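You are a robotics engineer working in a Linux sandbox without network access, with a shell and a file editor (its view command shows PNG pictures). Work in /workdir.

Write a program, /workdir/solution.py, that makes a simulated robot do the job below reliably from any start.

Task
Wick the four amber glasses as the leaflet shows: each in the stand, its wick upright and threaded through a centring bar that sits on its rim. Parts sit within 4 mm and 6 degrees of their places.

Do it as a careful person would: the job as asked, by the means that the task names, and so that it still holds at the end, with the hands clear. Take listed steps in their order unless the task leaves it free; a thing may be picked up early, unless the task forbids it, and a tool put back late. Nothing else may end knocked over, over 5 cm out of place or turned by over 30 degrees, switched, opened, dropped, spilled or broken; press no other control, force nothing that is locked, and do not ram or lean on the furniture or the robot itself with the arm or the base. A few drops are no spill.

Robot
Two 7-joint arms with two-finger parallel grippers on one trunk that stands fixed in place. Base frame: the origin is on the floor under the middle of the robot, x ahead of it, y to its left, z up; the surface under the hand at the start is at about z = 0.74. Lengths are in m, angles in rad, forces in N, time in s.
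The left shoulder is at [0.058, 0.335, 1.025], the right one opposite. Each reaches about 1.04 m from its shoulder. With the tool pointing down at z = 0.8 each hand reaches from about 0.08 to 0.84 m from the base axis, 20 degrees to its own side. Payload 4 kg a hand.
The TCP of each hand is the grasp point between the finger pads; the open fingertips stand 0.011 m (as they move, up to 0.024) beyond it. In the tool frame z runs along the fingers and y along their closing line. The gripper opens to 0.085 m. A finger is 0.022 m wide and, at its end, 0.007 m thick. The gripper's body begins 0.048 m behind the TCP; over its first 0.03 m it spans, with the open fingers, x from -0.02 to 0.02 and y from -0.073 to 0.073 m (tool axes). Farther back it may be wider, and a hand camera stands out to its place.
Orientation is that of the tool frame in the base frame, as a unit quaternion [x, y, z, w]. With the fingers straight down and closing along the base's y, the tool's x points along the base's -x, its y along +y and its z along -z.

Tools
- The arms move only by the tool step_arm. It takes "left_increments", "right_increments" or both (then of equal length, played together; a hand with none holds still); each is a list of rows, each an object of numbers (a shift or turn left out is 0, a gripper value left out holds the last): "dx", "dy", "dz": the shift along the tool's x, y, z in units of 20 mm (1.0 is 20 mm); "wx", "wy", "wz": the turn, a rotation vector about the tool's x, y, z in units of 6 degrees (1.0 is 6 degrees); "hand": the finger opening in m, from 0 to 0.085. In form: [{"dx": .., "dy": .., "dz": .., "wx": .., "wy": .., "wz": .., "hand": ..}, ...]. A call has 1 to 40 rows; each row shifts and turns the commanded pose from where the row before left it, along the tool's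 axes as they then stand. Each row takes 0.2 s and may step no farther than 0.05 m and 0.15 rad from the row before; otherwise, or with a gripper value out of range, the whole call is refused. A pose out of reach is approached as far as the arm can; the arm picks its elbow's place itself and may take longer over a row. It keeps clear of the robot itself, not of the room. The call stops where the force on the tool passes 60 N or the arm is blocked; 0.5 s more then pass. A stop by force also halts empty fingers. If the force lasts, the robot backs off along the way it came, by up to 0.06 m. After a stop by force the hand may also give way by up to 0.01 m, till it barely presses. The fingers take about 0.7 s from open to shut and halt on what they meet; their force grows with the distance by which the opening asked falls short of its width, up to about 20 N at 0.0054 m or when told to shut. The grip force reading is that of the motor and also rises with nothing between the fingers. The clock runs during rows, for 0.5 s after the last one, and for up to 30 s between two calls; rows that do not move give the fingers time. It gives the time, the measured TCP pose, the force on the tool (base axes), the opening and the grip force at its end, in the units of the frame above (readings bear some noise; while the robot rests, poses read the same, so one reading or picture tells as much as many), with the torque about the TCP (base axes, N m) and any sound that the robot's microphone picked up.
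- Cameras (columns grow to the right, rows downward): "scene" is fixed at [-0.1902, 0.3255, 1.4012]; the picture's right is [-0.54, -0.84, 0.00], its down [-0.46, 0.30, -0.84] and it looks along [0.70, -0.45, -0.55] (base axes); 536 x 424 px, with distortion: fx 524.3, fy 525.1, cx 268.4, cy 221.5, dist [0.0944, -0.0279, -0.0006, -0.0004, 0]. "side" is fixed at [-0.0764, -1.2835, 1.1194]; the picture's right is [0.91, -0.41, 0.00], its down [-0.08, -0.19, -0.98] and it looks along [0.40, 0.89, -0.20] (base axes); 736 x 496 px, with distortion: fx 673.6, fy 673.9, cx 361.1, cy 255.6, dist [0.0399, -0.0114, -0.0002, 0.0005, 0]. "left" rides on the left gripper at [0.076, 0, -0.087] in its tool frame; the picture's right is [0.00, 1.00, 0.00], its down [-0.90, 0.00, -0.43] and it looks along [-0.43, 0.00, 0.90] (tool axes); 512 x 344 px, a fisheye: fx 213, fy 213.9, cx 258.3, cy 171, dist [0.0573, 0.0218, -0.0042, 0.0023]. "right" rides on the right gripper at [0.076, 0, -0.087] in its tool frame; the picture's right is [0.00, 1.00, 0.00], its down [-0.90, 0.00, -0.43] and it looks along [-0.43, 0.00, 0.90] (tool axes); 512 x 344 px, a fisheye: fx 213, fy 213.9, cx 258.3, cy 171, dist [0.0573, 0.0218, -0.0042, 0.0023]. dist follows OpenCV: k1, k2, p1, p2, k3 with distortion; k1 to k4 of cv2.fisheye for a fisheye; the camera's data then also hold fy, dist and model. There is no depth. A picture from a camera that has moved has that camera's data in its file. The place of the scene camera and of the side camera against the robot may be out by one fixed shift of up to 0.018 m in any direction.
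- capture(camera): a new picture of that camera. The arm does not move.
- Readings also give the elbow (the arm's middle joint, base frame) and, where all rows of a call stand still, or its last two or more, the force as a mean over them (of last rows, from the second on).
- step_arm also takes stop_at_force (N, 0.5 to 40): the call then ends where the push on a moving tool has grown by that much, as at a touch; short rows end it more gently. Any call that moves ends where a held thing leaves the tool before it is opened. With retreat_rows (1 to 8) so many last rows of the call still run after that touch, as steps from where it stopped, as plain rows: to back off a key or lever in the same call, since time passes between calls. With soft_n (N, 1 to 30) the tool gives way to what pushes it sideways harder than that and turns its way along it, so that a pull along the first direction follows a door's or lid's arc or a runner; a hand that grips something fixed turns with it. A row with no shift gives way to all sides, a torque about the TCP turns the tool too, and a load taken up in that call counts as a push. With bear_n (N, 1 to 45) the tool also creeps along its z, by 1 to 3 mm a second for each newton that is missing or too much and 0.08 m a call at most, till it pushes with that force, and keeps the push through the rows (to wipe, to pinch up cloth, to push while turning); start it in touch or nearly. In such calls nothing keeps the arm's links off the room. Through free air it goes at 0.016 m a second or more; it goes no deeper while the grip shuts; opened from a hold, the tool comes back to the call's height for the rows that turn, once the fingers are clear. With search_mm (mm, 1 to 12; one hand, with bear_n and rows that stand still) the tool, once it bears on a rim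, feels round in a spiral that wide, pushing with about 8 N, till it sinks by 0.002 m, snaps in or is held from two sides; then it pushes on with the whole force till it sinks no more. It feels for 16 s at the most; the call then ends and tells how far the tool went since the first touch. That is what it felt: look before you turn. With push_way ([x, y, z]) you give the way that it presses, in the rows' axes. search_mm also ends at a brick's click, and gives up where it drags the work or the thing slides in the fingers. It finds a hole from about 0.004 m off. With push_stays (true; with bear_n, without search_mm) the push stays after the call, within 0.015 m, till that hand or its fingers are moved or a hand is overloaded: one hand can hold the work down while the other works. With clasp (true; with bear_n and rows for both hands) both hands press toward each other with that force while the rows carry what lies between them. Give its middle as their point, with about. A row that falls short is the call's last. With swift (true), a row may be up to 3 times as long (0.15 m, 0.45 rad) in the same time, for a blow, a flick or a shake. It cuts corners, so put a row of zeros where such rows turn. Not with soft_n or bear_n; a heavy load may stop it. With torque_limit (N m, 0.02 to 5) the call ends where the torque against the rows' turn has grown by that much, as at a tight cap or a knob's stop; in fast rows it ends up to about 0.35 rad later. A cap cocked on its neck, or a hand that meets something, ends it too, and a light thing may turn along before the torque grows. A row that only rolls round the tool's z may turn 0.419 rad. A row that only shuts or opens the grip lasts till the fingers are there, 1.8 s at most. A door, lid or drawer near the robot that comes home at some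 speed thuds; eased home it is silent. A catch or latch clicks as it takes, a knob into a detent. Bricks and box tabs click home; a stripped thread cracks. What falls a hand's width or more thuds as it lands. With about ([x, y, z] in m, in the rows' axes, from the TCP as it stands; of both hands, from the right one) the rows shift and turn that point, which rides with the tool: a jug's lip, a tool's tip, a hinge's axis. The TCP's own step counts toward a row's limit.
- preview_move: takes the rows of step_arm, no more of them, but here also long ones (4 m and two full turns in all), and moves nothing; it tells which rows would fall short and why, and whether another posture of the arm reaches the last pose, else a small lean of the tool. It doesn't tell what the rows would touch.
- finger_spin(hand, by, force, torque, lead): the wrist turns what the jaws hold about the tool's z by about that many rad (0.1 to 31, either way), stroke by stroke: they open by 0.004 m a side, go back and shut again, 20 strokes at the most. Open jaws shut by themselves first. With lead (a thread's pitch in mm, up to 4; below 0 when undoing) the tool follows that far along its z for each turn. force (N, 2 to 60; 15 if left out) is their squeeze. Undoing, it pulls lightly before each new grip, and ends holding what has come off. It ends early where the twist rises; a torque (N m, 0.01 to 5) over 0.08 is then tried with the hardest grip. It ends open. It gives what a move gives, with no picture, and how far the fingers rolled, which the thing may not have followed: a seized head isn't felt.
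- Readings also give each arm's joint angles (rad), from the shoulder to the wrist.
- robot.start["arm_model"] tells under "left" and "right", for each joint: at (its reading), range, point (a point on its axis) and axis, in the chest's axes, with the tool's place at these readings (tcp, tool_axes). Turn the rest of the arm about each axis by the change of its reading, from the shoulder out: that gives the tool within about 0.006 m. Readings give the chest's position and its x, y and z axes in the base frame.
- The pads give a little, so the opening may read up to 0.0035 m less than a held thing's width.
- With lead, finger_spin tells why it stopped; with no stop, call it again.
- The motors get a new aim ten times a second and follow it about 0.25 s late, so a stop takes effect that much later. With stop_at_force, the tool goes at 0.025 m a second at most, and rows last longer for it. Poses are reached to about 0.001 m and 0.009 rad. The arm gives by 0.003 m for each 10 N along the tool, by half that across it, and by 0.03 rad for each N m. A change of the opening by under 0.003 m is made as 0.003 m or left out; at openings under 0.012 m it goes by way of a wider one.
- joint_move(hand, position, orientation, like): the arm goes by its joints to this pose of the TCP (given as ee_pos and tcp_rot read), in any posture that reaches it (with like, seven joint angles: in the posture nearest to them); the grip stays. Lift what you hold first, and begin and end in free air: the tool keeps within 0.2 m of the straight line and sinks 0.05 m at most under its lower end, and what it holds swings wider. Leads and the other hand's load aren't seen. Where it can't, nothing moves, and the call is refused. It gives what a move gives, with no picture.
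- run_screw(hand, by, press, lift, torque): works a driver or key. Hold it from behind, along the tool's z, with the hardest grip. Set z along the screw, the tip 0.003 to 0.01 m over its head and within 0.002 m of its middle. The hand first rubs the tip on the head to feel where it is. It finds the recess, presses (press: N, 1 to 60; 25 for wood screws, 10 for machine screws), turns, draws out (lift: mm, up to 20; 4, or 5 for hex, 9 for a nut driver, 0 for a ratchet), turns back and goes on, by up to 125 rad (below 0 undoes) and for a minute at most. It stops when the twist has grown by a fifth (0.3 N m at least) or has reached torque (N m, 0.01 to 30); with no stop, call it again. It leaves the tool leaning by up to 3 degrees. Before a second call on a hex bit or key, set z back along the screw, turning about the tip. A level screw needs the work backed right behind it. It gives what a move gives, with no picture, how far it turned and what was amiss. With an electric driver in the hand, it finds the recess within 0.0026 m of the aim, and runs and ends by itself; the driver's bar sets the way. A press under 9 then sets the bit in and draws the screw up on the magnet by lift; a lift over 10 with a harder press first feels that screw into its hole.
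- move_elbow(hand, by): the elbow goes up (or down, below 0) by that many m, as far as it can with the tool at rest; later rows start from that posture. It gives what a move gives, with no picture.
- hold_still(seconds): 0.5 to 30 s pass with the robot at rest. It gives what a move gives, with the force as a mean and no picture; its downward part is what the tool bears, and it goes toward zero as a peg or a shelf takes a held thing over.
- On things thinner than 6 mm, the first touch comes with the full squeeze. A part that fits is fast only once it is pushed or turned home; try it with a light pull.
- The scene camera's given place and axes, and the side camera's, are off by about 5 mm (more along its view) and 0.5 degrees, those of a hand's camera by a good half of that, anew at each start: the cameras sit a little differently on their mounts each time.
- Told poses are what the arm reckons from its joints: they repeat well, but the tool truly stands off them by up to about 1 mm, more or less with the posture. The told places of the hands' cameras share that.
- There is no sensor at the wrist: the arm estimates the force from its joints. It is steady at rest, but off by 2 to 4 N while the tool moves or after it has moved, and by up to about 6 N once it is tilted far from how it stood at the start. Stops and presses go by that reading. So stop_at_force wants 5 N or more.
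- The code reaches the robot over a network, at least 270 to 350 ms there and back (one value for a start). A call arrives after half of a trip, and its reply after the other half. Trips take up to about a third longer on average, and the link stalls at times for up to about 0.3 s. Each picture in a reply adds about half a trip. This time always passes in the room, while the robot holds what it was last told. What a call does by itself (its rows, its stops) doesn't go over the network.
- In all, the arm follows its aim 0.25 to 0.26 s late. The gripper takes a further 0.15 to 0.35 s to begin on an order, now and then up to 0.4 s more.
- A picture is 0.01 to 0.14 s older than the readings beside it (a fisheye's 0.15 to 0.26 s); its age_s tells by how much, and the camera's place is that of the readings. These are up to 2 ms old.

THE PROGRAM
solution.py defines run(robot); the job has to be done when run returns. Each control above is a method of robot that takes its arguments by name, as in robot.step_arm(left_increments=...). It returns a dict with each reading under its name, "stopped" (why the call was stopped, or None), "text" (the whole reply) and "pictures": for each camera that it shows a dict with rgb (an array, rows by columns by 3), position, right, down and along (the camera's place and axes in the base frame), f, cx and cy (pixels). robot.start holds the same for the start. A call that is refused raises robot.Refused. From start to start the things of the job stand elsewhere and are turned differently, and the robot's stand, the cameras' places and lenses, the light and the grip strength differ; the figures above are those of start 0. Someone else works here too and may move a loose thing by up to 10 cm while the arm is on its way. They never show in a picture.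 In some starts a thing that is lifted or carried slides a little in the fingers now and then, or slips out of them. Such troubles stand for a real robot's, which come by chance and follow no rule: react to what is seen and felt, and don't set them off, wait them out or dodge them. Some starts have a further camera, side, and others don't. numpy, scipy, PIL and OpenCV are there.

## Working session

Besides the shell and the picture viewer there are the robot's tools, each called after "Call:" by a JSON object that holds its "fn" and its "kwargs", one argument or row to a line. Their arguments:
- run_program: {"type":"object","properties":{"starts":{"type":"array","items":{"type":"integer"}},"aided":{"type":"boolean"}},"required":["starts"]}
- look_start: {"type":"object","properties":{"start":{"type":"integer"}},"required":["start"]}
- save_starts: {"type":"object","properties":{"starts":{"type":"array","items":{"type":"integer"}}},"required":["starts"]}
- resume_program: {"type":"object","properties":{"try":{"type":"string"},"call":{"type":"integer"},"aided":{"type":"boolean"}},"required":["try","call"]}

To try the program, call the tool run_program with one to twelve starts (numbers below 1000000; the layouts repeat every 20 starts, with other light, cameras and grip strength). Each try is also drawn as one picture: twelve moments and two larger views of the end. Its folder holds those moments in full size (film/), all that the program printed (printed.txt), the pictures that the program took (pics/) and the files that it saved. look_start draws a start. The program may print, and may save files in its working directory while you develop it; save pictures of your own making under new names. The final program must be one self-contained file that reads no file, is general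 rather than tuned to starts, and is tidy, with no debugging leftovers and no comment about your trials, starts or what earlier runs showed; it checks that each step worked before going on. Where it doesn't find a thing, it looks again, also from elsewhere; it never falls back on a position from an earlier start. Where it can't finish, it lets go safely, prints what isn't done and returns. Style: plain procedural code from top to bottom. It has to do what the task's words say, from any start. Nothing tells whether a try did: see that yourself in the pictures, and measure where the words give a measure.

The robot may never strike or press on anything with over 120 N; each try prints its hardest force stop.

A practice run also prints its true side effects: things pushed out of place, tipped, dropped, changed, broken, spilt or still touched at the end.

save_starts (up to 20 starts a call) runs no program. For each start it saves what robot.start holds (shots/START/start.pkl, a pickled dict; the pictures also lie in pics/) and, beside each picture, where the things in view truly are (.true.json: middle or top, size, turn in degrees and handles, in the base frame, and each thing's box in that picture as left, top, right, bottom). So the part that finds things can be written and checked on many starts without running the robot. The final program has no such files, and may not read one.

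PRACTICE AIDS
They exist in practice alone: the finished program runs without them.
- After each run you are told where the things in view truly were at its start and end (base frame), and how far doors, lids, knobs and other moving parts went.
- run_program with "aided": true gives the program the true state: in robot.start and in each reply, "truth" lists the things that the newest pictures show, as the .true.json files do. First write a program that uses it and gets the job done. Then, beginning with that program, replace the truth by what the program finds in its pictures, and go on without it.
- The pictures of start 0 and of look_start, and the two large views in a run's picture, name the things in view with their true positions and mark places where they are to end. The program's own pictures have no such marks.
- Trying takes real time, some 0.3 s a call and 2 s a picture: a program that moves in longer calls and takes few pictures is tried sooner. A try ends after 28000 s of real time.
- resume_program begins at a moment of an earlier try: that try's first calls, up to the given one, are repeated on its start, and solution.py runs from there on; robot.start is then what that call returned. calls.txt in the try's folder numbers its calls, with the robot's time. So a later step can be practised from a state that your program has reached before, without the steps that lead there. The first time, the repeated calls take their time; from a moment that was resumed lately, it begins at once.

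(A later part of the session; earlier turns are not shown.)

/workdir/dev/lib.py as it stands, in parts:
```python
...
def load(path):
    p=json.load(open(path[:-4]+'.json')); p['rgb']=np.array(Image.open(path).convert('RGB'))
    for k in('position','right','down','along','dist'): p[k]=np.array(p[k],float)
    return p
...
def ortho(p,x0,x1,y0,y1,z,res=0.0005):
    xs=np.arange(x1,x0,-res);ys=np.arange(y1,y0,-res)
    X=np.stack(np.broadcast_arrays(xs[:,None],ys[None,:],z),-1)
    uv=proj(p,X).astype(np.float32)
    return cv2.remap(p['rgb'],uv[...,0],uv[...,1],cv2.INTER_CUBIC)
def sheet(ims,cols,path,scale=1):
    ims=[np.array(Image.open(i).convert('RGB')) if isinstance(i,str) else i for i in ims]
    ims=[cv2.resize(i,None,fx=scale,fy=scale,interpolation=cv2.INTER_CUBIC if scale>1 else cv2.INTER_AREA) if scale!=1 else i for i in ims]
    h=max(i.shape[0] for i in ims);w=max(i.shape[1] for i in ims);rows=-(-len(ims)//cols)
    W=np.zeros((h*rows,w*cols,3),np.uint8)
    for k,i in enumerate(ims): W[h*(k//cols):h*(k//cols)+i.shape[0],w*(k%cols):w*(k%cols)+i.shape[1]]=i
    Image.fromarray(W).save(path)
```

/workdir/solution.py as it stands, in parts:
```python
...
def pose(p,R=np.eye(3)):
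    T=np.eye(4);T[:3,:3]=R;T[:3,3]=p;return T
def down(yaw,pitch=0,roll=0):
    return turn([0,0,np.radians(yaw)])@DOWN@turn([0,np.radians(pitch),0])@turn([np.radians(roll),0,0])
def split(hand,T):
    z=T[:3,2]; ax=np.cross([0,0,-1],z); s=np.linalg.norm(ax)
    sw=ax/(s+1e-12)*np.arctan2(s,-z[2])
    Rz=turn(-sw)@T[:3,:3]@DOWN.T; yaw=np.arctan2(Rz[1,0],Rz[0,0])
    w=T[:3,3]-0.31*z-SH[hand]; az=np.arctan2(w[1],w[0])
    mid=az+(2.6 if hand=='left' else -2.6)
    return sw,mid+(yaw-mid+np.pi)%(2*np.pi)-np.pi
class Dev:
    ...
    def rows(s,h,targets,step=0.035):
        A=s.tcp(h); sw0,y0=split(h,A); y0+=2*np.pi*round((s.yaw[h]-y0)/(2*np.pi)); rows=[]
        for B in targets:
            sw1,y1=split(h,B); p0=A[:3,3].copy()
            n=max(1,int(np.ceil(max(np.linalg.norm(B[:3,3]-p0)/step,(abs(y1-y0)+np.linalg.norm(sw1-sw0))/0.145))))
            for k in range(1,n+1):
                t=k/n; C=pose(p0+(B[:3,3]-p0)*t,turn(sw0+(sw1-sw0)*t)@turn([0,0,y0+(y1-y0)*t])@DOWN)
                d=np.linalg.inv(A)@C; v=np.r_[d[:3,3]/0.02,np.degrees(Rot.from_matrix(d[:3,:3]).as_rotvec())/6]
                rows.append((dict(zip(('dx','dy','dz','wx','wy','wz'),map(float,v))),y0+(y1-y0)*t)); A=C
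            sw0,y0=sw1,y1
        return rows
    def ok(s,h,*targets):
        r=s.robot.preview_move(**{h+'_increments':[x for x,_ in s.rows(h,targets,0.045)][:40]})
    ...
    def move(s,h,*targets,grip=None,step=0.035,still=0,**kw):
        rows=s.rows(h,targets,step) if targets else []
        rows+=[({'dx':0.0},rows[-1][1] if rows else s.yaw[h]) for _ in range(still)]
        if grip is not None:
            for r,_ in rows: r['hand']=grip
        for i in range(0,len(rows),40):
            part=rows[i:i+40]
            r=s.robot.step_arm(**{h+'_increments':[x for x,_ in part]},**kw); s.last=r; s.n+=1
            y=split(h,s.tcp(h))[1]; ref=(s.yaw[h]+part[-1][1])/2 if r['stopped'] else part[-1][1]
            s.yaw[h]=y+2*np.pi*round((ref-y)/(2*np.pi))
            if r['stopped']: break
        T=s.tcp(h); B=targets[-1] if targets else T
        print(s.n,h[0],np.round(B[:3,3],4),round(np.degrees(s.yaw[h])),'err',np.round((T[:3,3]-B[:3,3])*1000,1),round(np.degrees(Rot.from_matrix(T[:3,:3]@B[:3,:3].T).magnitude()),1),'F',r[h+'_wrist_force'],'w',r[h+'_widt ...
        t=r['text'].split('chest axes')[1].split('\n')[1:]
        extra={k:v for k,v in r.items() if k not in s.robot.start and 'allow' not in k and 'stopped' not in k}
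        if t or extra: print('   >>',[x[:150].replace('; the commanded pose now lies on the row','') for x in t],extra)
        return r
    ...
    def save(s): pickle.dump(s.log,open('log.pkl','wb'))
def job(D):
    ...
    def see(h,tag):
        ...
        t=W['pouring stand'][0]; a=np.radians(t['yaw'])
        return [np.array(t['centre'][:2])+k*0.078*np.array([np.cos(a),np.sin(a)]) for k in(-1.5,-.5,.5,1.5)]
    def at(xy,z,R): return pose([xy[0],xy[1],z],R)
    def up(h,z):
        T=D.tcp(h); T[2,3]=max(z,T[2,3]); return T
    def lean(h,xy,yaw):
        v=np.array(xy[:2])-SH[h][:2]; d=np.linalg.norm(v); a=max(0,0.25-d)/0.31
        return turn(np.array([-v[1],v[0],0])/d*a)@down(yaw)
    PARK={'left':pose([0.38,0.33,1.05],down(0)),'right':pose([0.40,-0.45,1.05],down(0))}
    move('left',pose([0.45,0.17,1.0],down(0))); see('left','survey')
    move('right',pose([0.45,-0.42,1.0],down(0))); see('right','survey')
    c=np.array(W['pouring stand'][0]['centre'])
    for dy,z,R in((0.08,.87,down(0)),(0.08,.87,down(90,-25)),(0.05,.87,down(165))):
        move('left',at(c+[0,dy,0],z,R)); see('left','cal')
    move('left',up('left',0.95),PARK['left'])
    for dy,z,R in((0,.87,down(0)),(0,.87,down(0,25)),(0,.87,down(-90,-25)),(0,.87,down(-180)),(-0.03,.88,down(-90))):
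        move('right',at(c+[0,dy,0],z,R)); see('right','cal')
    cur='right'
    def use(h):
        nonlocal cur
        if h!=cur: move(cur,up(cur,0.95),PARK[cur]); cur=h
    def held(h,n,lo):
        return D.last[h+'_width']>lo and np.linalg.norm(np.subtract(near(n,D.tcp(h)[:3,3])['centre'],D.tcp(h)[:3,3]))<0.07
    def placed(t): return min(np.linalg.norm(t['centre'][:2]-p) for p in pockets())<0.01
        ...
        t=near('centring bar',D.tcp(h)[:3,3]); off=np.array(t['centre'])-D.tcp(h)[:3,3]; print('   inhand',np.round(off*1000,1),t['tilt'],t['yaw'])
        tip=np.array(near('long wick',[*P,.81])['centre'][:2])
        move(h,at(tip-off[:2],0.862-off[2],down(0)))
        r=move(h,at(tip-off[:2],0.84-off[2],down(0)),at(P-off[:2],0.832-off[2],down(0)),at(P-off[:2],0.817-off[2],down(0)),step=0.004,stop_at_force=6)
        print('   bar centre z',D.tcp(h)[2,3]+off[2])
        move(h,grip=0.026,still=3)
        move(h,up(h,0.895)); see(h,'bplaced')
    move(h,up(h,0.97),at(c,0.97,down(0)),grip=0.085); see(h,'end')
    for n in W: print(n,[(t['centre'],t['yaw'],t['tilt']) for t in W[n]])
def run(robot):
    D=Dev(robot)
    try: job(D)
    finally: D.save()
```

Call:
{"fn": "run_program", "kwargs": {
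  "starts": [0,1],
  "aided": true
}}

```text
start 0: the program ran to its end; ended at 335 s after 195 calls; force stops 0; side effects: none; picture: runs/005_start0/film.png
truly, at the start (base frame, m): amber glass middle [0.473, 0.194, 0.777], turned -1.0 degrees; long wick middle [0.503, -0.385, 0.792], turned -90.0 degrees; centring bar middle [0.277, -0.189, 0.756], turned 134.0 degrees; amber glass middle [0.389, 0.103, 0.777], turned 70.0 degrees; long wick middle [0.503, -0.46, 0.792], turned -90.0 degrees; centring bar middle [0.418, -0.516, 0.756], turned -170.0 degrees; amber glass middle [0.329, -0.009, 0.777], turned 125.0 degrees; long wick middle [0.433, -0.385, 0.792], turned -90.0 degrees; centring bar middle [0.288, -0.247, 0.756], turned 13.0 degrees; amber glass middle [0.329, -0.107, 0.777], turned 54.0 degrees; long wick middle [0.433, -0.46, 0.792], turned -90.0 degrees; centring bar middle [0.342, -0.534, 0.756], turned -56.0 degrees; pouring stand middle [0.468, -0.17, 0.763], turned -90.0 degrees; blue work board middle [0.403, -0.17, 0.744], turned -90.0 degrees; candle batch leaflet middle [0.727, -0.193, 0.873], turned -87.0 degrees
truly, at the end (base frame, m): amber glass middle [0.468, -0.131, 0.793], turned -1.0 degrees; long wick middle [0.467, -0.054, 0.814], turned -70.0 degrees; centring bar middle [0.468, -0.053, 0.822], turned -180.0 degrees; amber glass middle [0.469, -0.052, 0.793], turned 70.0 degrees; long wick middle [0.469, -0.21, 0.814], turned -70.0 degrees; centring bar middle [0.469, -0.209, 0.822], turned 0.0 degrees; amber glass middle [0.469, -0.209, 0.793], turned 124.0 degrees; long wick middle [0.468, -0.13, 0.814], turned -71.0 degrees; centring bar middle [0.468, -0.13, 0.822], turned -180.0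 degrees; amber glass middle [0.468, -0.287, 0.793], turned 54.0 degrees; long wick middle [0.468, -0.287, 0.814], turned -70.0 degrees; centring bar middle [0.468, -0.287, 0.822], turned 0.0 degrees; pouring stand middle [0.468, -0.17, 0.763], turned -90.0 degrees; blue work board middle [0.403, -0.17, 0.744], turned -90.0 degrees; candle batch leaflet middle [0.727, -0.193, 0.873], turned -87.0 degrees
.   2.3] 310.4
      changed bplaced centring bar [0.468, -0.209, 0.876] -> [0.469, -0.209, 0.822] 0.0 0
181 r [ 0.342 -0.534  0.9  ] -56 err [ 0.8 -1.2 -0.6] 0.3 F [1.0, 2.4, -0.1] w 0.0348 0.0 q [-1.2  0.4 -0.7  2.   0.3  0.8  2.5] 314.1
183 r [ 0.342 -0.534  0.82 ] -56 err [-0.1  0.9  0.2] 0.3 F [0.7, 0.1, -0.6] w 0.0348 0.1 q [-1.   0.5 -0.6  2.1  0.5  0.6  2.3] 316.0
185 r [ 0.342  -0.534   0.7785] -56 err [ 0.1 -0.5 -0.5] 0.3 F [1.3, 0.7, -1.0] w 0.0348 0.1 q [-1.   0.6 -0.4  2.2  0.6  0.5  2.2] 318.0
186 r [ 0.3421 -0.5344  0.7783] -56 err [0. 0. 0.] 0.0 F [1.3, 0.7, -0.9] w 0.016 16.4 q [-1.   0.6 -0.4  2.2  0.6  0.5  2.2] 319.8
   >> [] {'left_mean force': [-0.93, 0.18, -0.35], 'right_mean force': [1.31, 0.74, -0.83]}
187 r [ 0.468 -0.287  0.9  ] 0 err [-0.6 -0.6  0.1] 0.3 F [0.4, 1.3, 0.7] w 0.016 16.1 q [-0.5  0.6 -0.9  1.8  0.6  1.   2.5] 323.8
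      changed bheld centring bar [0.342, -0.534, 0.756] -> [0.467, -0.288, 0.878] 0.0 1
   inhand [ -0.4  -0.4 -22.1] 1 0.0
189 r [ 0.4684 -0.2866  0.8841] 0 err [ 0.  -0.5  0.6] 0.4 F [0.7, 1.2, -0.3] w 0.016 16.0 q [-0.5  0.6 -0.9  1.9  0.6  1.   2.5] 325.3
190 r [ 0.4684 -0.2866  0.8391] 0 err [-0.1 -0.1  5.2] 0.2 F [1.5, 3.6, 0.9] w 0.016 16.5 q [-0.4  0.7 -0.8  1.9  0.6  0.9  2.4] 328.9
   >> ["stopped in row 13 (right hand): the force on the tool changed by as much as was asked's line, as far along as "] {}
   bar centre z 0.8222
191 r [ 0.4684 -0.2867  0.8443] 0 err [0. 0. 0.] 0.0 F [1.7, 3.9, -0.5] w 0.0257 0.0 q [-0.4  0.7 -0.8  1.9  0.6  0.9  2.4] 330.8
   >> [] {'left_mean force': [-1.07, 0.33, 0.44], 'right_mean force': [1.73, 3.84, -0.12]}
192 r [ 0.4684 -0.2867  0.895 ] 0 err [-0.5  0.3 -0.5] 0.1 F [0.9, 0.7, -0.3] w 0.0257 0.1 q [-0.5  0.6 -0.9  1.8  0.6  1.   2.5] 331.9
      changed bplaced centring bar [0.467, -0.288, 0.878] -> [0.468, -0.287, 0.822] 0.0 0
194 r [ 0.468 -0.17   0.97 ] 0 err [1.1 0.4 0.4] 0.3 F [1.0, 1.9, -1.3] w 0.0848 0.0 q [-0.2  0.6 -0.9  1.6  0.5  1.2  2.3] 334.7
amber glass [([0.468, -0.131, 0.793], -1.0, 0), ([0.469, -0.052, 0.793], 70.0, 0), ([0.469, -0.209, 0.793], 124.0, 0), ([0.468, -0.287, 0.793], 54.0, 0)]
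long wick [([0.467, -0.054, 0.814], -70.0, 0), ([0.469, -0.21, 0.814], -70.0, 0), ([0.468, -0.13, 0.814], -71.0, 1), ([0.468, -0.287, 0.814], -70.0, 0)]
centring bar [([0.468, -0.053, 0.822], -180.0, 0), ([0.469, -0.209, 0.822], 0.0, 0), ([0.468, -0.13, 0.822], -180.0, 0), ([0.468, -0.287, 0.822], 0.0, 0)]
pouring stand [([0.468, -0.17, 0.763], -90.0, 0)]

start 1: the program ran to its end; ended at 113 s after 93 calls; force stops 0; side effects: none; picture: runs/005_start1/film.png
truly, at the start (base frame, m): amber glass middle [0.368, 0.133, 0.777], turned -4.0 degrees; long wick middle [0.553, -0.385, 0.792], turned -90.0 degrees; centring bar middle [0.423, -0.26, 0.756], turned -119.0 degrees; amber glass middle [0.405, 0.214, 0.777], turned -13.0 degrees; long wick middle [0.553, -0.46, 0.792], turned -90.0 degrees; centring bar middle [0.33, -0.449, 0.756], turned -55.0 degrees; amber glass middle [0.411, -0.016, 0.777], turned 14.0 degrees; long wick middle [0.483, -0.385, 0.792], turned -90.0 degrees; centring bar middle [0.32, -0.139, 0.756], turned -78.0 degrees; amber glass middle [0.57, 0.222, 0.777], turned -35.0 degrees; long wick middle [0.483, -0.46, 0.792], turned -90.0 degrees; centring bar middle [0.482, -0.515, 0.756], turned 83.0 degrees; pouring stand middle [0.518, -0.17, 0.763], turned -90.0 degrees; blue work board middle [0.453, -0.17, 0.744], turned -90.0 degrees; candle batch leaflet middle [0.756, -0.2, 0.873], turned -89.0 degrees
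truly, at the end (base frame, m): amber glass middle [0.368, 0.133, 0.777], turned -4.0 degrees; long wick middle [0.553, -0.385, 0.792], turned -90.0 degrees; centring bar middle [0.423, -0.26, 0.756], turned -119.0 degrees; amber glass middle [0.405, 0.214, 0.777], turned -13.0 degrees; long wick middle [0.553, -0.46, 0.792], turned -90.0 degrees; centring bar middle [0.33, -0.449, 0.756], turned -55.0 degrees; amber glass middle [0.411, -0.016, 0.777], turned 14.0 degrees; long wick middle [0.483, -0.385, 0.792], turned -90.0 degrees; centring bar middle [0.32, -0.139, 0.756], turned -78.0 degrees; amber glass middle [0.57, 0.222, 0.777], turned -35.0 degrees; long wick middle [0.483, -0.46, 0.792], turned -90.0 degrees; centring bar middle [0.482, -0.515, 0.756], turned 83.0 degrees; pouring stand middle [0.518, -0.17, 0.763], turned -90.0 degrees; blue work board middle [0.453, -0.17, 0.744], turned -90.0 degrees; candle batch leaflet middle [0.756, -0.2, 0.873], turned -89.0 degrees
 -135.4   84.8] 4.8 F [17.8, -41.5, -5.8] w 0.08 0.1 q [-0.3  1.  -1.4  1.7  1.   1.3  0.3] 90.2
   >> [] {'right hand out of reach, approached as far as the arm can': 'row 1 (row 1: the arm would meet the other arm; short by 0.013 m and 0.0 rad)'}
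76 r [ 0.4735 -0.1514  0.8807] -93 err [0. 0. 0.] 0.0 F [17.9, -42.1, -5.9] w 0.0441 0.0 q [-0.3  1.  -1.4  1.7  1.   1.3  0.3] 92.5
   >> [] {'left_mean force': [-16.83, 42.06, 5.33], 'right_mean force': [18.07, -42.05, -5.81]}
77 r [ 0.518 -0.287  0.835] -84 err [ 3.9 24.7 18.7] 8.9 F [0.0, -1.2, -0.7] w 0.0441 0.1 q [-0.5  1.  -1.3  1.7  1.1  1.3  0.6] 94.9
LOST glass
80 r [ 0.5219 -0.2623  0.9   ] -84 err [-1.  -0.7  0.2] 0.1 F [0.7, -0.5, -0.5] w 0.08 0.0 q [-0.5  0.9 -1.4  1.7  1.1  1.4  0.6] 97.1
82 r [ 0.411 -0.016  0.87 ] -93 err [  63.3 -135.8   10.5] 4.4 F [17.2, -41.0, -5.1] w 0.08 0.2 q [-0.3  1.  -1.3  1.7  0.9  1.3  0.3] 99.6
   >> [] {'right hand out of reach, approached as far as the arm can': 'row 6 (row 6: the arm would meet the other arm; short by 0.023 m and 0.017 rad)'}
84 r [ 0.411 -0.016  0.796] -93 err [  62.8 -135.5   84.3] 4.8 F [17.4, -41.0, -5.1] w 0.08 0.0 q [-0.3  1.  -1.3  1.7  0.9  1.3  0.3] 101.1
   >> [] {'right hand out of reach, approached as far as the arm can': 'row 1 (row 1: the arm would meet the other arm; short by 0.014 m and 0.0 rad)'}
86 r [ 0.4744 -0.1512  0.88  ] -93 err [0. 0. 0.] 0.0 F [17.1, -41.4, -5.4] w 0.0441 0.1 q [-0.3  1.  -1.4  1.7  0.9  1.3  0.3] 103.4
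   >> [] {'left_mean force': [-16.28, 41.35, 4.87], 'right_mean force': [17.2, -41.25, -5.46]}
87 r [ 0.518 -0.287  0.835] -84 err [ 3.  24.3 20.3] 8.7 F [-0.9, -0.6, 0.2] w 0.0441 0.0 q [-0.5  1.  -1.3  1.7  1.1  1.3  0.6] 105.8
LOST glass
90 r [ 0.521  -0.2627  0.9   ] -84 err [-0.3  0.1  0. ] 0.2 F [-0.4, -0.3, -0.6] w 0.0804 0.1 q [-0.5  0.9 -1.3  1.7  1.   1.4  0.6] 108.5
92 r [ 0.518 -0.17   0.97 ] -1 err [ 3.4 -3.7  0. ] 0.8 F [6.3, -5.0, 0.0] w 0.084 0.0 q [-0.3  1.1 -1.7  1.4  1.1  1.7  2. ] 112.5
amber glass [([0.368, 0.133, 0.777], -4.0, 0), ([0.405, 0.214, 0.777], -13.0, 0), ([0.411, -0.016, 0.777], 14.0, 0), ([0.57, 0.222, 0.777], -35.0, 0)]
long wick [([0.553, -0.385, 0.792], -90.0, 0), ([0.553, -0.46, 0.792], -90.0, 0), ([0.483, -0.385, 0.792], -90.0, 0), ([0.483, -0.46, 0.792], -90.0, 0)]
centring bar [([0.423, -0.26, 0.756], -119.0, 0), ([0.33, -0.449, 0.756], -55.0, 0), ([0.32, -0.139, 0.756], -78.0, 0), ([0.482, -0.515, 0.756], 83.0, 0)]
pouring stand [([0.518, -0.17, 0.763], -90.0, 0)]
```

```bash
cd /workdir; head -24 runs/005_start1/printed.txt | cut -c1-260; echo; grep -E "inhand|LOST|NOT IN|out of reach|bar centre|changed (glass|wick|bar) " runs/005_start0/printed.txt | cut -c1-200
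```

```text
1 l [0.45 0.17 1.  ] 0 err [0.4 0.4 0. ] 0.3 F [1.4, 0.6, -0.9] w 0.0851 0.0 q [ 1.2  0.6  1.4  1.7 -0.6  1.4 -2.9] 2.1
3 r [ 0.45 -0.42  1.  ] 0 err [0.  0.  0.6] 0.3 F [0.5, -0.1, 0.1] w 0.0851 0.1 q [-0.9  0.4 -0.9  1.7  0.3  1.2  3.1] 5.5
5 l [ 0.518 -0.09   0.87 ] 0 err [-15.1  54.2  25.5] 0.5 F [1.9, 2.2, 1.6] w 0.0851 0.1 q [ 1.2  1.4  2.   1.3 -1.6  2.  -3.1] 8.9
   >> [] {'left hand out of reach, approached as far as the arm can': 'row 8 (row 8: joint 7 at its end (1 is at the shoulder); short by 0.029 m and 0.0 rad)'}
7 l [ 0.518 -0.09   0.87 ] 0 err [-15.1  54.2  26. ] 93.0 F [1.9, 2.2, 1.4] w 0.0851 0.1 q [ 1.2  1.4  2.   1.3 -1.6  2.  -3.1] 10.4
   >> [] {'left hand out of reach, approached as far as the arm can': 'row 1 (row 1: joint 7 at its end (1 is at the shoulder); short by 0.004 m and 0.122 rad)'}
9 l [ 0.518 -0.12   0.87 ] 0 err [-15.1  84.3  26. ] 165.3 F [1.7, 2.2, 1.5] w 0.0851 0.0 q [ 1.2  1.4  2.   1.3 -1.6  2.  -3.1] 11.9
   >> [] {'left hand out of reach, approached as far as the arm can': 'row 1 (row 1: joint 7 at its end (1 is at the shoulder); short by 0.004 m and 0.14 rad)'}
11 l [0.38 0.33 1.05] -1 err [ 122.6 -363.8 -118.4] 0.8 F [2.4, 0.0, -3.1] w 0.0851 0.1 q [ 1.2  1.4  2.   1.2 -1.5  2.  -3.1] 13.7
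   >> [] {'left hand out of reach, approached as far as the arm can': 'row 2 (row 2: joint 6, 7 at its end (1 is at the shoulder); short by 0.019 m and 0.0 rad)'}
12 r [ 0.518 -0.17   0.87 ] 0 err [-0.3  0.9 -0.5] 0.2 F [-0.8, -1.1, 0.3] w 0.0851 0.2 q [-0.1  0.7 -0.7  1.6  0.6  1.   2.3] 16.3
14 r [ 0.518 -0.17   0.87 ] 0 err [-0.6 -0.9  0.3] 0.2 F [0.9, -0.1, 1.1] w 0.0851 0.0 q [-0.1  1.  -0.7  1.1  0.4  1.6  2.5] 18.6
16 r [ 0.518 -0.17   0.87 ] -52 err [  3.4 -12.4   5.3] 44.7 F [0.0, -25.5, 9.4] w 0.0851 0.0 q [ 0.1  0.8 -0.5  1.3  0.4  1.3  1.6] 21.9
   >> [] {'right hand out of reach, approached as far as the arm can': 'row 10 (row 10: the arm would meet the other arm; short by 0.0 m and 0.07 rad)'}
18 r [ 0.518 -0.17   0.87 ] -53 err [  3.6 -12.2   5.1] 127.0 F [-1.3, -25.6, 10.2] w 0.0851 0.1 q [ 0.1  0.8 -0.4  1.4  0.4  1.3  1.6] 23.4
   >> [] {'right hand out of reach, approached as far as the arm can': 'row 1 (row 1: the arm would meet the other arm; short by 0.001 m and 0.087 rad)'}
20 r [ 0.518 -0.2    0.88 ] -86 err [-14.5  14.4  -3.8] 6.3 F [-23.3, -5.4, 2.4] w 0.0851 0.1 q [0.5 0.5 0.2 1.7 0.  0.8 1.3] 27.0
22 r [ 0.411 -0.016  0.87 ] -91 err [  77.8 -133.9    4.6] 2.5 F [-10.7, -30.5, -0.8] w 0.0804 0.1 q [-0.3  0.9 -1.3  1.7  1.   1.2  0.3] 32.2
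   >> [] {'right hand out of reach, approached as far as the arm can': 'row 3 (row 3: the arm would meet the other arm; short by 0.011 m and 0.0 rad)'}
24 r [ 0.411 -0.016  0.796] -91 err [  77.7 -133.6   79. ] 2.8 F [-11.0, -29.7, -0.6] w 0.0804 0.0 q [-0.3  0.9 -1.3  1.7  1.   1.2  0.3] 33.8
   >> [] {'right hand out of reach, approached as far as the arm can': 'row 1 (row 1: the arm would meet the other arm; short by 0.014 m and 0.0 rad)'}
26 r [ 0.489  -0.1494  0.8749] -91 err [0. 0. 0.] 0.0 F [-11.6, -29.8, -0.4] w 0.0441 0.1 q [-0.3  0.9 -1.3  1.7  1.   1.2  0.3] 36.1
   >> [] {'left_mean force': [12.7, 29.3, -0.12], 'right_mean force': [-11.44, -29.86, -0.35]}
27 r [ 0.518 -0.287  0.835] -90 err [ 1.7  8.  13.7] 6.8 F [0.5, 0.0, 0.4] w 0.0445 0.1 q [-0.5  1.  -1.2  1.7  1.   1.3  0.6] 38.5

   inhand [  0.5  -0.7 -19. ] 0
   inhand [  0.3  -0.1 -19.1] 1
LOST glass
   inhand [ -0.8   0.2 -20.3] 1
   inhand [  0.    0.2 -20.8] 0
   inhand [  0.8   0.1 -39.4] 1
   inhand [  0.3  -1.  -39.2] 0
   inhand [ -0.1   0.  -39.8] 1
   inhand [ -0.4  -0.3 -38.7] 0
   inhand [ -0.3  -0.5 -21.9] 1 -180.0
   bar centre z 0.8222999999999999
   inhand [  1.   -1.1 -23.3] 1 180.0
   bar centre z 0.8220000000000001
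   inhand [ -0.4  -0.6 -22.9] 0 0.0
   bar centre z 0.8217
   inhand [ -0.4  -0.4 -22.1] 1 0.0
   bar centre z 0.8222
```

View /workdir/runs/005_start1/film.png

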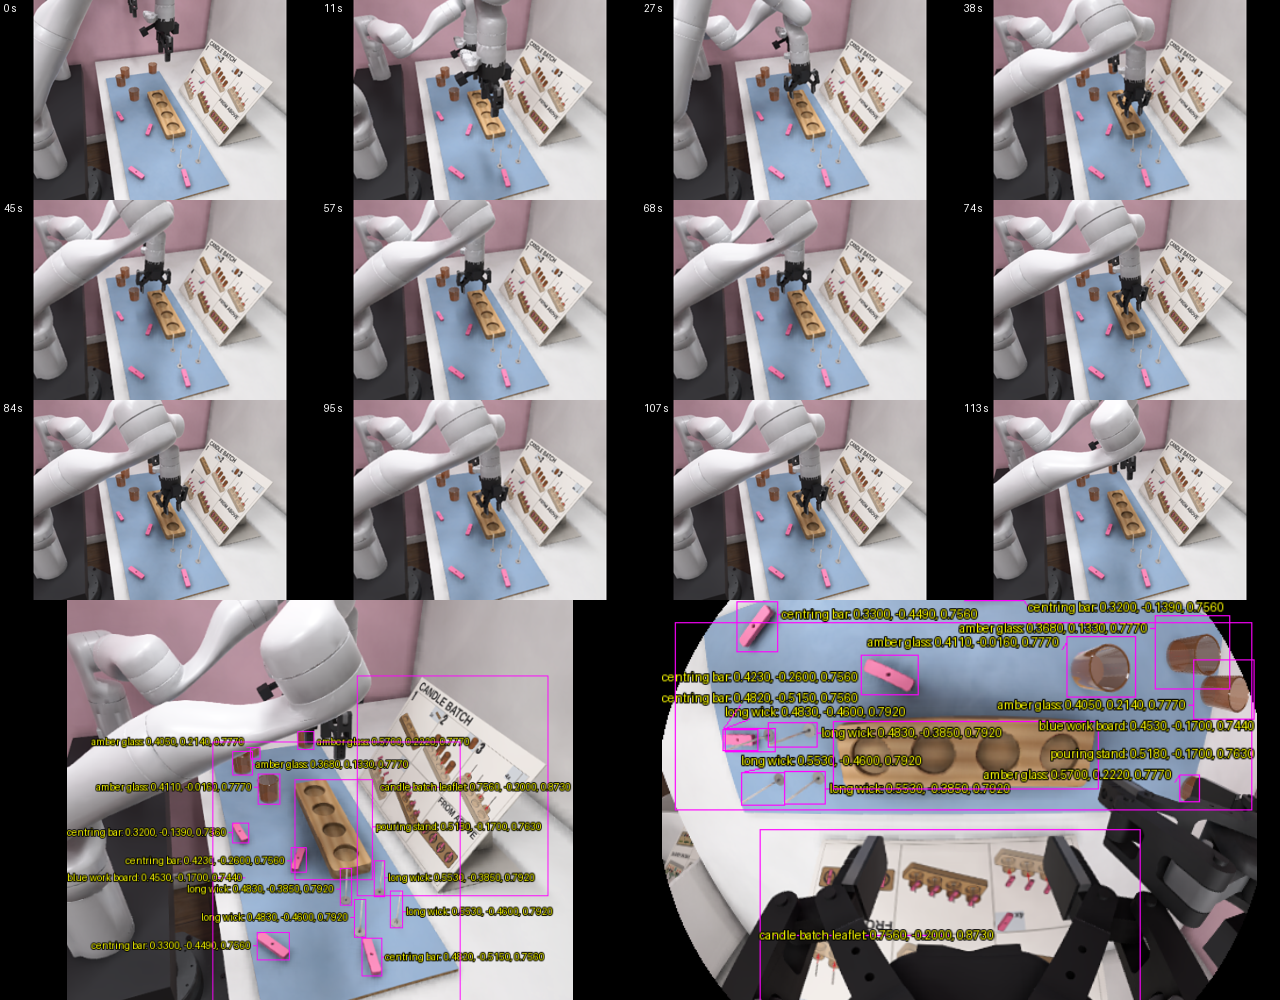

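```bash
cd /workdir && python3 -c "
import pickle
for s in range(20):
    d=pickle.load(open(f'shots/{s}/start.pkl','rb'))
    print(s,d['left_joint angles'],d['right_joint angles'])
"; grep -B9 -A9 "LOST" runs/005_start0/printed.txt | cut -c1-330
```

```text
0 [-0.3, 0.405, -0.737, 1.491, 0.274, 1.351, 2.686] [-0.497, 0.52, -1.152, 1.417, 0.473, 1.504, 2.51]
1 [0.581, 0.461, 1.073, 1.468, -0.405, 1.45, -2.648] [0.152, 0.609, -0.555, 1.218, 0.312, 1.395, 2.463]
2 [-0.358, 0.401, -0.826, 1.419, 0.293, 1.447, 2.677] [-0.161, 0.553, -0.827, 1.368, 0.405, 1.393, 2.48]
3 [-0.15, 0.382, -0.508, 1.543, 0.19, 1.265, 2.758] [-0.155, 0.307, -0.785, 1.47, 0.218, 1.454, 2.51]
4 [-2.278, -0.803, -1.175, 1.627, -0.752, 1.808, -2.112] [0.136, 0.613, -0.59, 1.208, 0.33, 1.414, 2.45]
5 [-0.168, 0.49, -0.712, 1.445, 0.321, 1.326, 2.576] [-0.072, 0.553, -0.719, 1.36, 0.36, 1.358, 2.499]
6 [-0.171, 0.585, -0.857, 1.407, 0.442, 1.349, 2.442] [-0.154, 0.316, -0.773, 1.534, 0.223, 1.384, 2.508]
7 [-0.255, 0.307, -0.555, 1.466, 0.164, 1.412, 2.836] [-0.229, 0.539, -0.895, 1.365, 0.417, 1.429, 2.489]
8 [-0.314, 0.421, -0.799, 1.429, 0.3, 1.417, 2.655] [-0.284, 0.539, -0.965, 1.36, 0.438, 1.463, 2.485]
9 [0.977, 0.356, 1.29, 1.477, -0.34, 1.56, -2.843] [-0.19, 0.529, -0.845, 1.34, 0.389, 1.44, 2.506]
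10 [-0.115, 0.469, -0.628, 1.431, 0.278, 1.33, 2.613] [-0.38, 0.562, -1.044, 1.47, 0.489, 1.388, 2.457]
11 [-0.646, 0.506, -1.187, 1.581, 0.475, 1.377, 2.548] [0.023, 0.374, -0.67, 1.47, 0.234, 1.379, 2.438]
12 [-0.747, 0.527, -1.314, 1.593, 0.515, 1.422, 2.531] [-0.021, 0.351, -0.702, 1.44, 0.225, 1.429, 2.461]
13 [-0.054, 0.332, -0.37, 1.422, 0.119, 1.41, 2.826] [-0.216, 0.3, -0.824, 1.529, 0.222, 1.408, 2.522]
14 [-0.124, 0.492, -0.668, 1.435, 0.307, 1.319, 2.58] [-0.522, 0.579, -1.201, 1.503, 0.541, 1.426, 2.442]
15 [-0.278, 0.374, -0.62, 1.583, 0.222, 1.257, 2.763] [-0.113, 0.326, -0.775, 1.435, 0.227, 1.471, 2.484]
16 [-0.148, 0.555, -0.84, 1.321, 0.408, 1.438, 2.473] [-0.581, 0.627, -1.251, 1.606, 0.607, 1.354, 2.393]
17 [-0.047, 0.223, -0.529, 1.56, 0.113, 1.388, 2.651] [-0.188, 0.309, -0.81, 1.517, 0.225, 1.41, 2.51]
18 [-0.295, 0.387, -0.688, 1.527, 0.25, 1.316, 2.719] [0.093, 0.4, -0.616, 1.475, 0.234, 1.34, 2.417]
19 [-0.265, 0.466, -0.75, 1.531, 0.326, 1.274, 2.613] [0.021, 0.387, -0.688, 1.473, 0.246, 1.37, 2.423]
      changed gplaced amber glass [0.467, -0.21, 0.816] -> [0.469, -0.209, 0.793] 124.0 0
46 r [ 0.4  -0.45  1.05] 0 err [ 0.2 -0.3  0.2] 0.5 F [-0.6, 2.2, 0.8] w 0.0704 0.1 q [-1.3  0.5 -1.5  1.7  0.5  1.4  3. ] 80.7
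47 l [0.389 0.103 0.87 ] 90 err [-0.1 -0.2 -0.8] 0.4 F [0.0, 0.0, 0.2] w 0.0804 0.2 q [ 0.5  0.5 -0.1  1.9  0.1  0.8  0.9] 84.4
49 l [0.389 0.103 0.796] 90 err [-0.3  0.3  0.2] 0.5 F [0.5, 1.0, 0.9] w 0.0804 0.0 q [ 0.5  0.6 -0.1  2.   0.1  0.6  0.9] 86.8
51 l [0.3887 0.1033 0.7969] 90 err [0. 0. 0.] 0.0 F [-0.4, 1.1, 0.8] w 0.0503 19.4 q [ 0.5  0.6 -0.1  2.   0.1  0.6  0.9] 89.6
   >> [] {'left_mean force': [0.04, 1.14, 0.79], 'right_mean force': [1.21, 1.76, 0.34]}
52 l [ 0.468 -0.053  0.835] 90 err [-38.8  76.4  40.2] 0.4 F [0.6, -0.1, 1.0] w 0.0449 0.0 q [ 0.6  0.6 -0.1  1.6  0.1  0.9  0.8] 91.6
   >> ['stopped in row 7 (left hand): the held thing left the tool; the commanded pose is now the measured one'] {}
      changed gheld amber glass [0.389, 0.103, 0.777] -> [0.416, 0.079, 0.777] 69.0 0
LOST glass
55 l [0.4292 0.0234 0.9   ] 90 err [-0.1 -0.5  0.1] 0.0 F [-0.5, 0.4, -0.9] w 0.0808 0.1 q [ 0.6  0.6 -0.1  1.6  0.1  1.   0.8] 94.1
57 l [0.416 0.079 0.87 ] 90 err [-0.5  0.7 -0.5] 0.3 F [0.1, -0.2, -0.4] w 0.0808 0.1 q [ 0.5  0.5 -0.1  1.8  0.1  0.8  0.9] 96.2
59 l [0.416 0.079 0.796] 90 err [ 0.7 -0.7 -0.3] 0.4 F [-0.4, -1.1, 0.7] w 0.0808 0.0 q [ 0.5  0.7 -0.1  1.9  0.1  0.6  0.8] 98.5
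61 l [0.4167 0.0786 0.7965] 90 err [0. 0. 0.] 0.0 F [-1.7, -0.1, 0.5] w 0.0503 18.7 q [ 0.5  0.7 -0.1  1.9  0.1  0.6  0.8] 101.6
   >> [] {'left_mean force': [-1.39, -0.44, 0.64], 'right_mean force': [0.75, 0.97, 1.46]}
62 l [ 0.468 -0.053  0.835] 90 err [-0.2 -0.2  0.3] 0.5 F [-1.2, 0.1, -0.5] w 0.0503 18.8 q [ 0.7  0.8 -0.1  1.4  0.1  1.   0.7] 104.4
      changed gheld amber glass [0.416, 0.079, 0.777] -> [0.467, -0.053, 0.815] 69.0 1
   inhand [ -0.8   0.2 -20.3] 1
64 l [ 0.4688 -0.0532  0.8283] 90 err [-0.7  0.7  0.2] 0.4 F [0.0, 0.6, 0.0] w 0.0503 19.3 q [ 0.7  0.8 -0.1  1.4  0.1  1.   0.7] 106.0
```

```bash
cd /workdir && python3 -c "
import sys; sys.path.insert(0,'dev')
from lib import *
ims=[]
for s in (0,4,11,19):
  for c in ('left','right'):
    p=load(f'shots/{s}/pics/000_{c}.png')
    y0,y1=(-0.2,0.8) if c=='left' else (-1.0,0.0)
    o=ortho(p,0.1,1.1,y0,y1,0.74,0.0025).copy()
    for k in range(0,400,40):
        cv2.line(o,(k,0),(k,399),(0,255,0),1) if k%80==0 else None
        cv2.putText(o,'%.1f'%(y1-k*.0025),(k,12),0,0.35,(255,255,0)); cv2.putText(o,'%.1f'%(1.1-k*.0025),(0,k),0,0.35,(255,0,0))
    ims.append(o)
sheet(ims,4,'v/a.png')
"
```

```text
(no output)
```

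View /workdir/v/a.png

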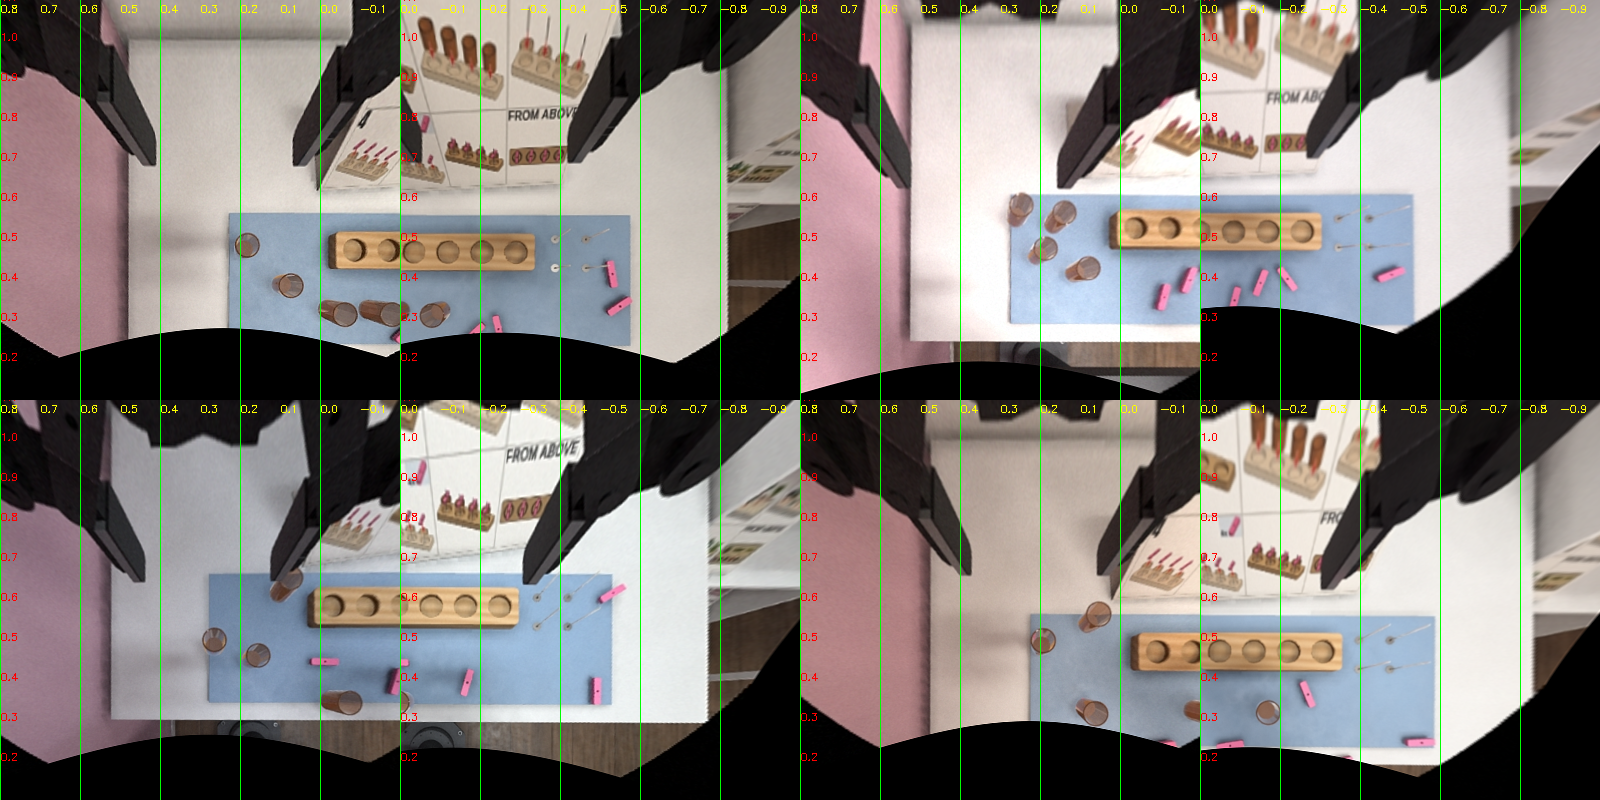

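```bash
cd /workdir && python3 - <<'EOF'
s=open('solution.py').read()
s=s.replace("""    move('left',pose([0.45,0.17,1.0],down(0))); see('left','survey')
    move('right',pose([0.45,-0.42,1.0],down(0))); see('right','survey')
""","""    for h,p,like in(('right',[0.47,-0.42,1.02],[-0.2,0.35,0,1.6,0,1.2,0.2]),('left',[0.47,0.17,1.02],[0.38,0.4,0,1.55,0,1.2,-0.38])):
        r=robot.joint_move(hand=h,position=p,orientation=[1,0,0,0],like=like); D.last=r; D.n+=1
        D.yaw[h]=np.pi if h=='left' else -np.pi
        print('joint_move',r[h+'_ee_pos'],r[h+'_joint angles'],r[h+'_wrist_force'],r['clock'],r['text'].split('chest axes')[1].split('\\n')[1:])
        see(h,'survey')
""")
s=s.replace("PARK={'left':pose([0.38,0.33,1.05],down(0)),'right':pose([0.40,-0.45,1.05],down(0))}","PARK={'left':pose([0.38,0.28,1.05],down(180)),'right':pose([0.40,-0.48,1.05],down(-150))}")
s=s.replace("((0.08,.87,down(0)),(0.08,.87,down(90,-25)),(0.05,.87,down(165)))","((0.08,.87,down(165)),(0.08,.87,down(90,-25)),(0.08,.87,down(0)))")
s=s.replace("    for dy,z,R in((0,.87,down(0)),(0,.87,down(0,25)),(0,.87,down(-90,-25)),(0,.87,down(-180)),(-0.03,.88,down(-90))):","    move('right',pose([0.47,-0.13,1.02],down(-180))); see('right','survey')\n    for dy,z,R in((0,.87,down(-180)),(0,.87,down(-90,-25)),(0,.87,down(0)),(0,.87,down(0,25)),(-0.03,.88,down(-90))):")
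s=s.replace("        return r\n    def cap","        if any('out of reach' in k for k in extra) and np.linalg.norm(T[:3,3]-B[:3,3])>0.01: raise RuntimeError('short')\n        return r\n    def cap")
s=s.replace("if t or extra: print","extra={k:v for k,v in extra.items() if 'mean' not in k}\n        if t or extra: print")
s=s.replace("    for n in W: print(n,","    for n in []: print(n,")
s=s.replace("    finally: D.save()","    finally: D.save(); print('.\\n'*1500)")
open('solution.py','w').write(s)
EOF
cp solution.py dev/aided1.py
```

```text
(no output)
```

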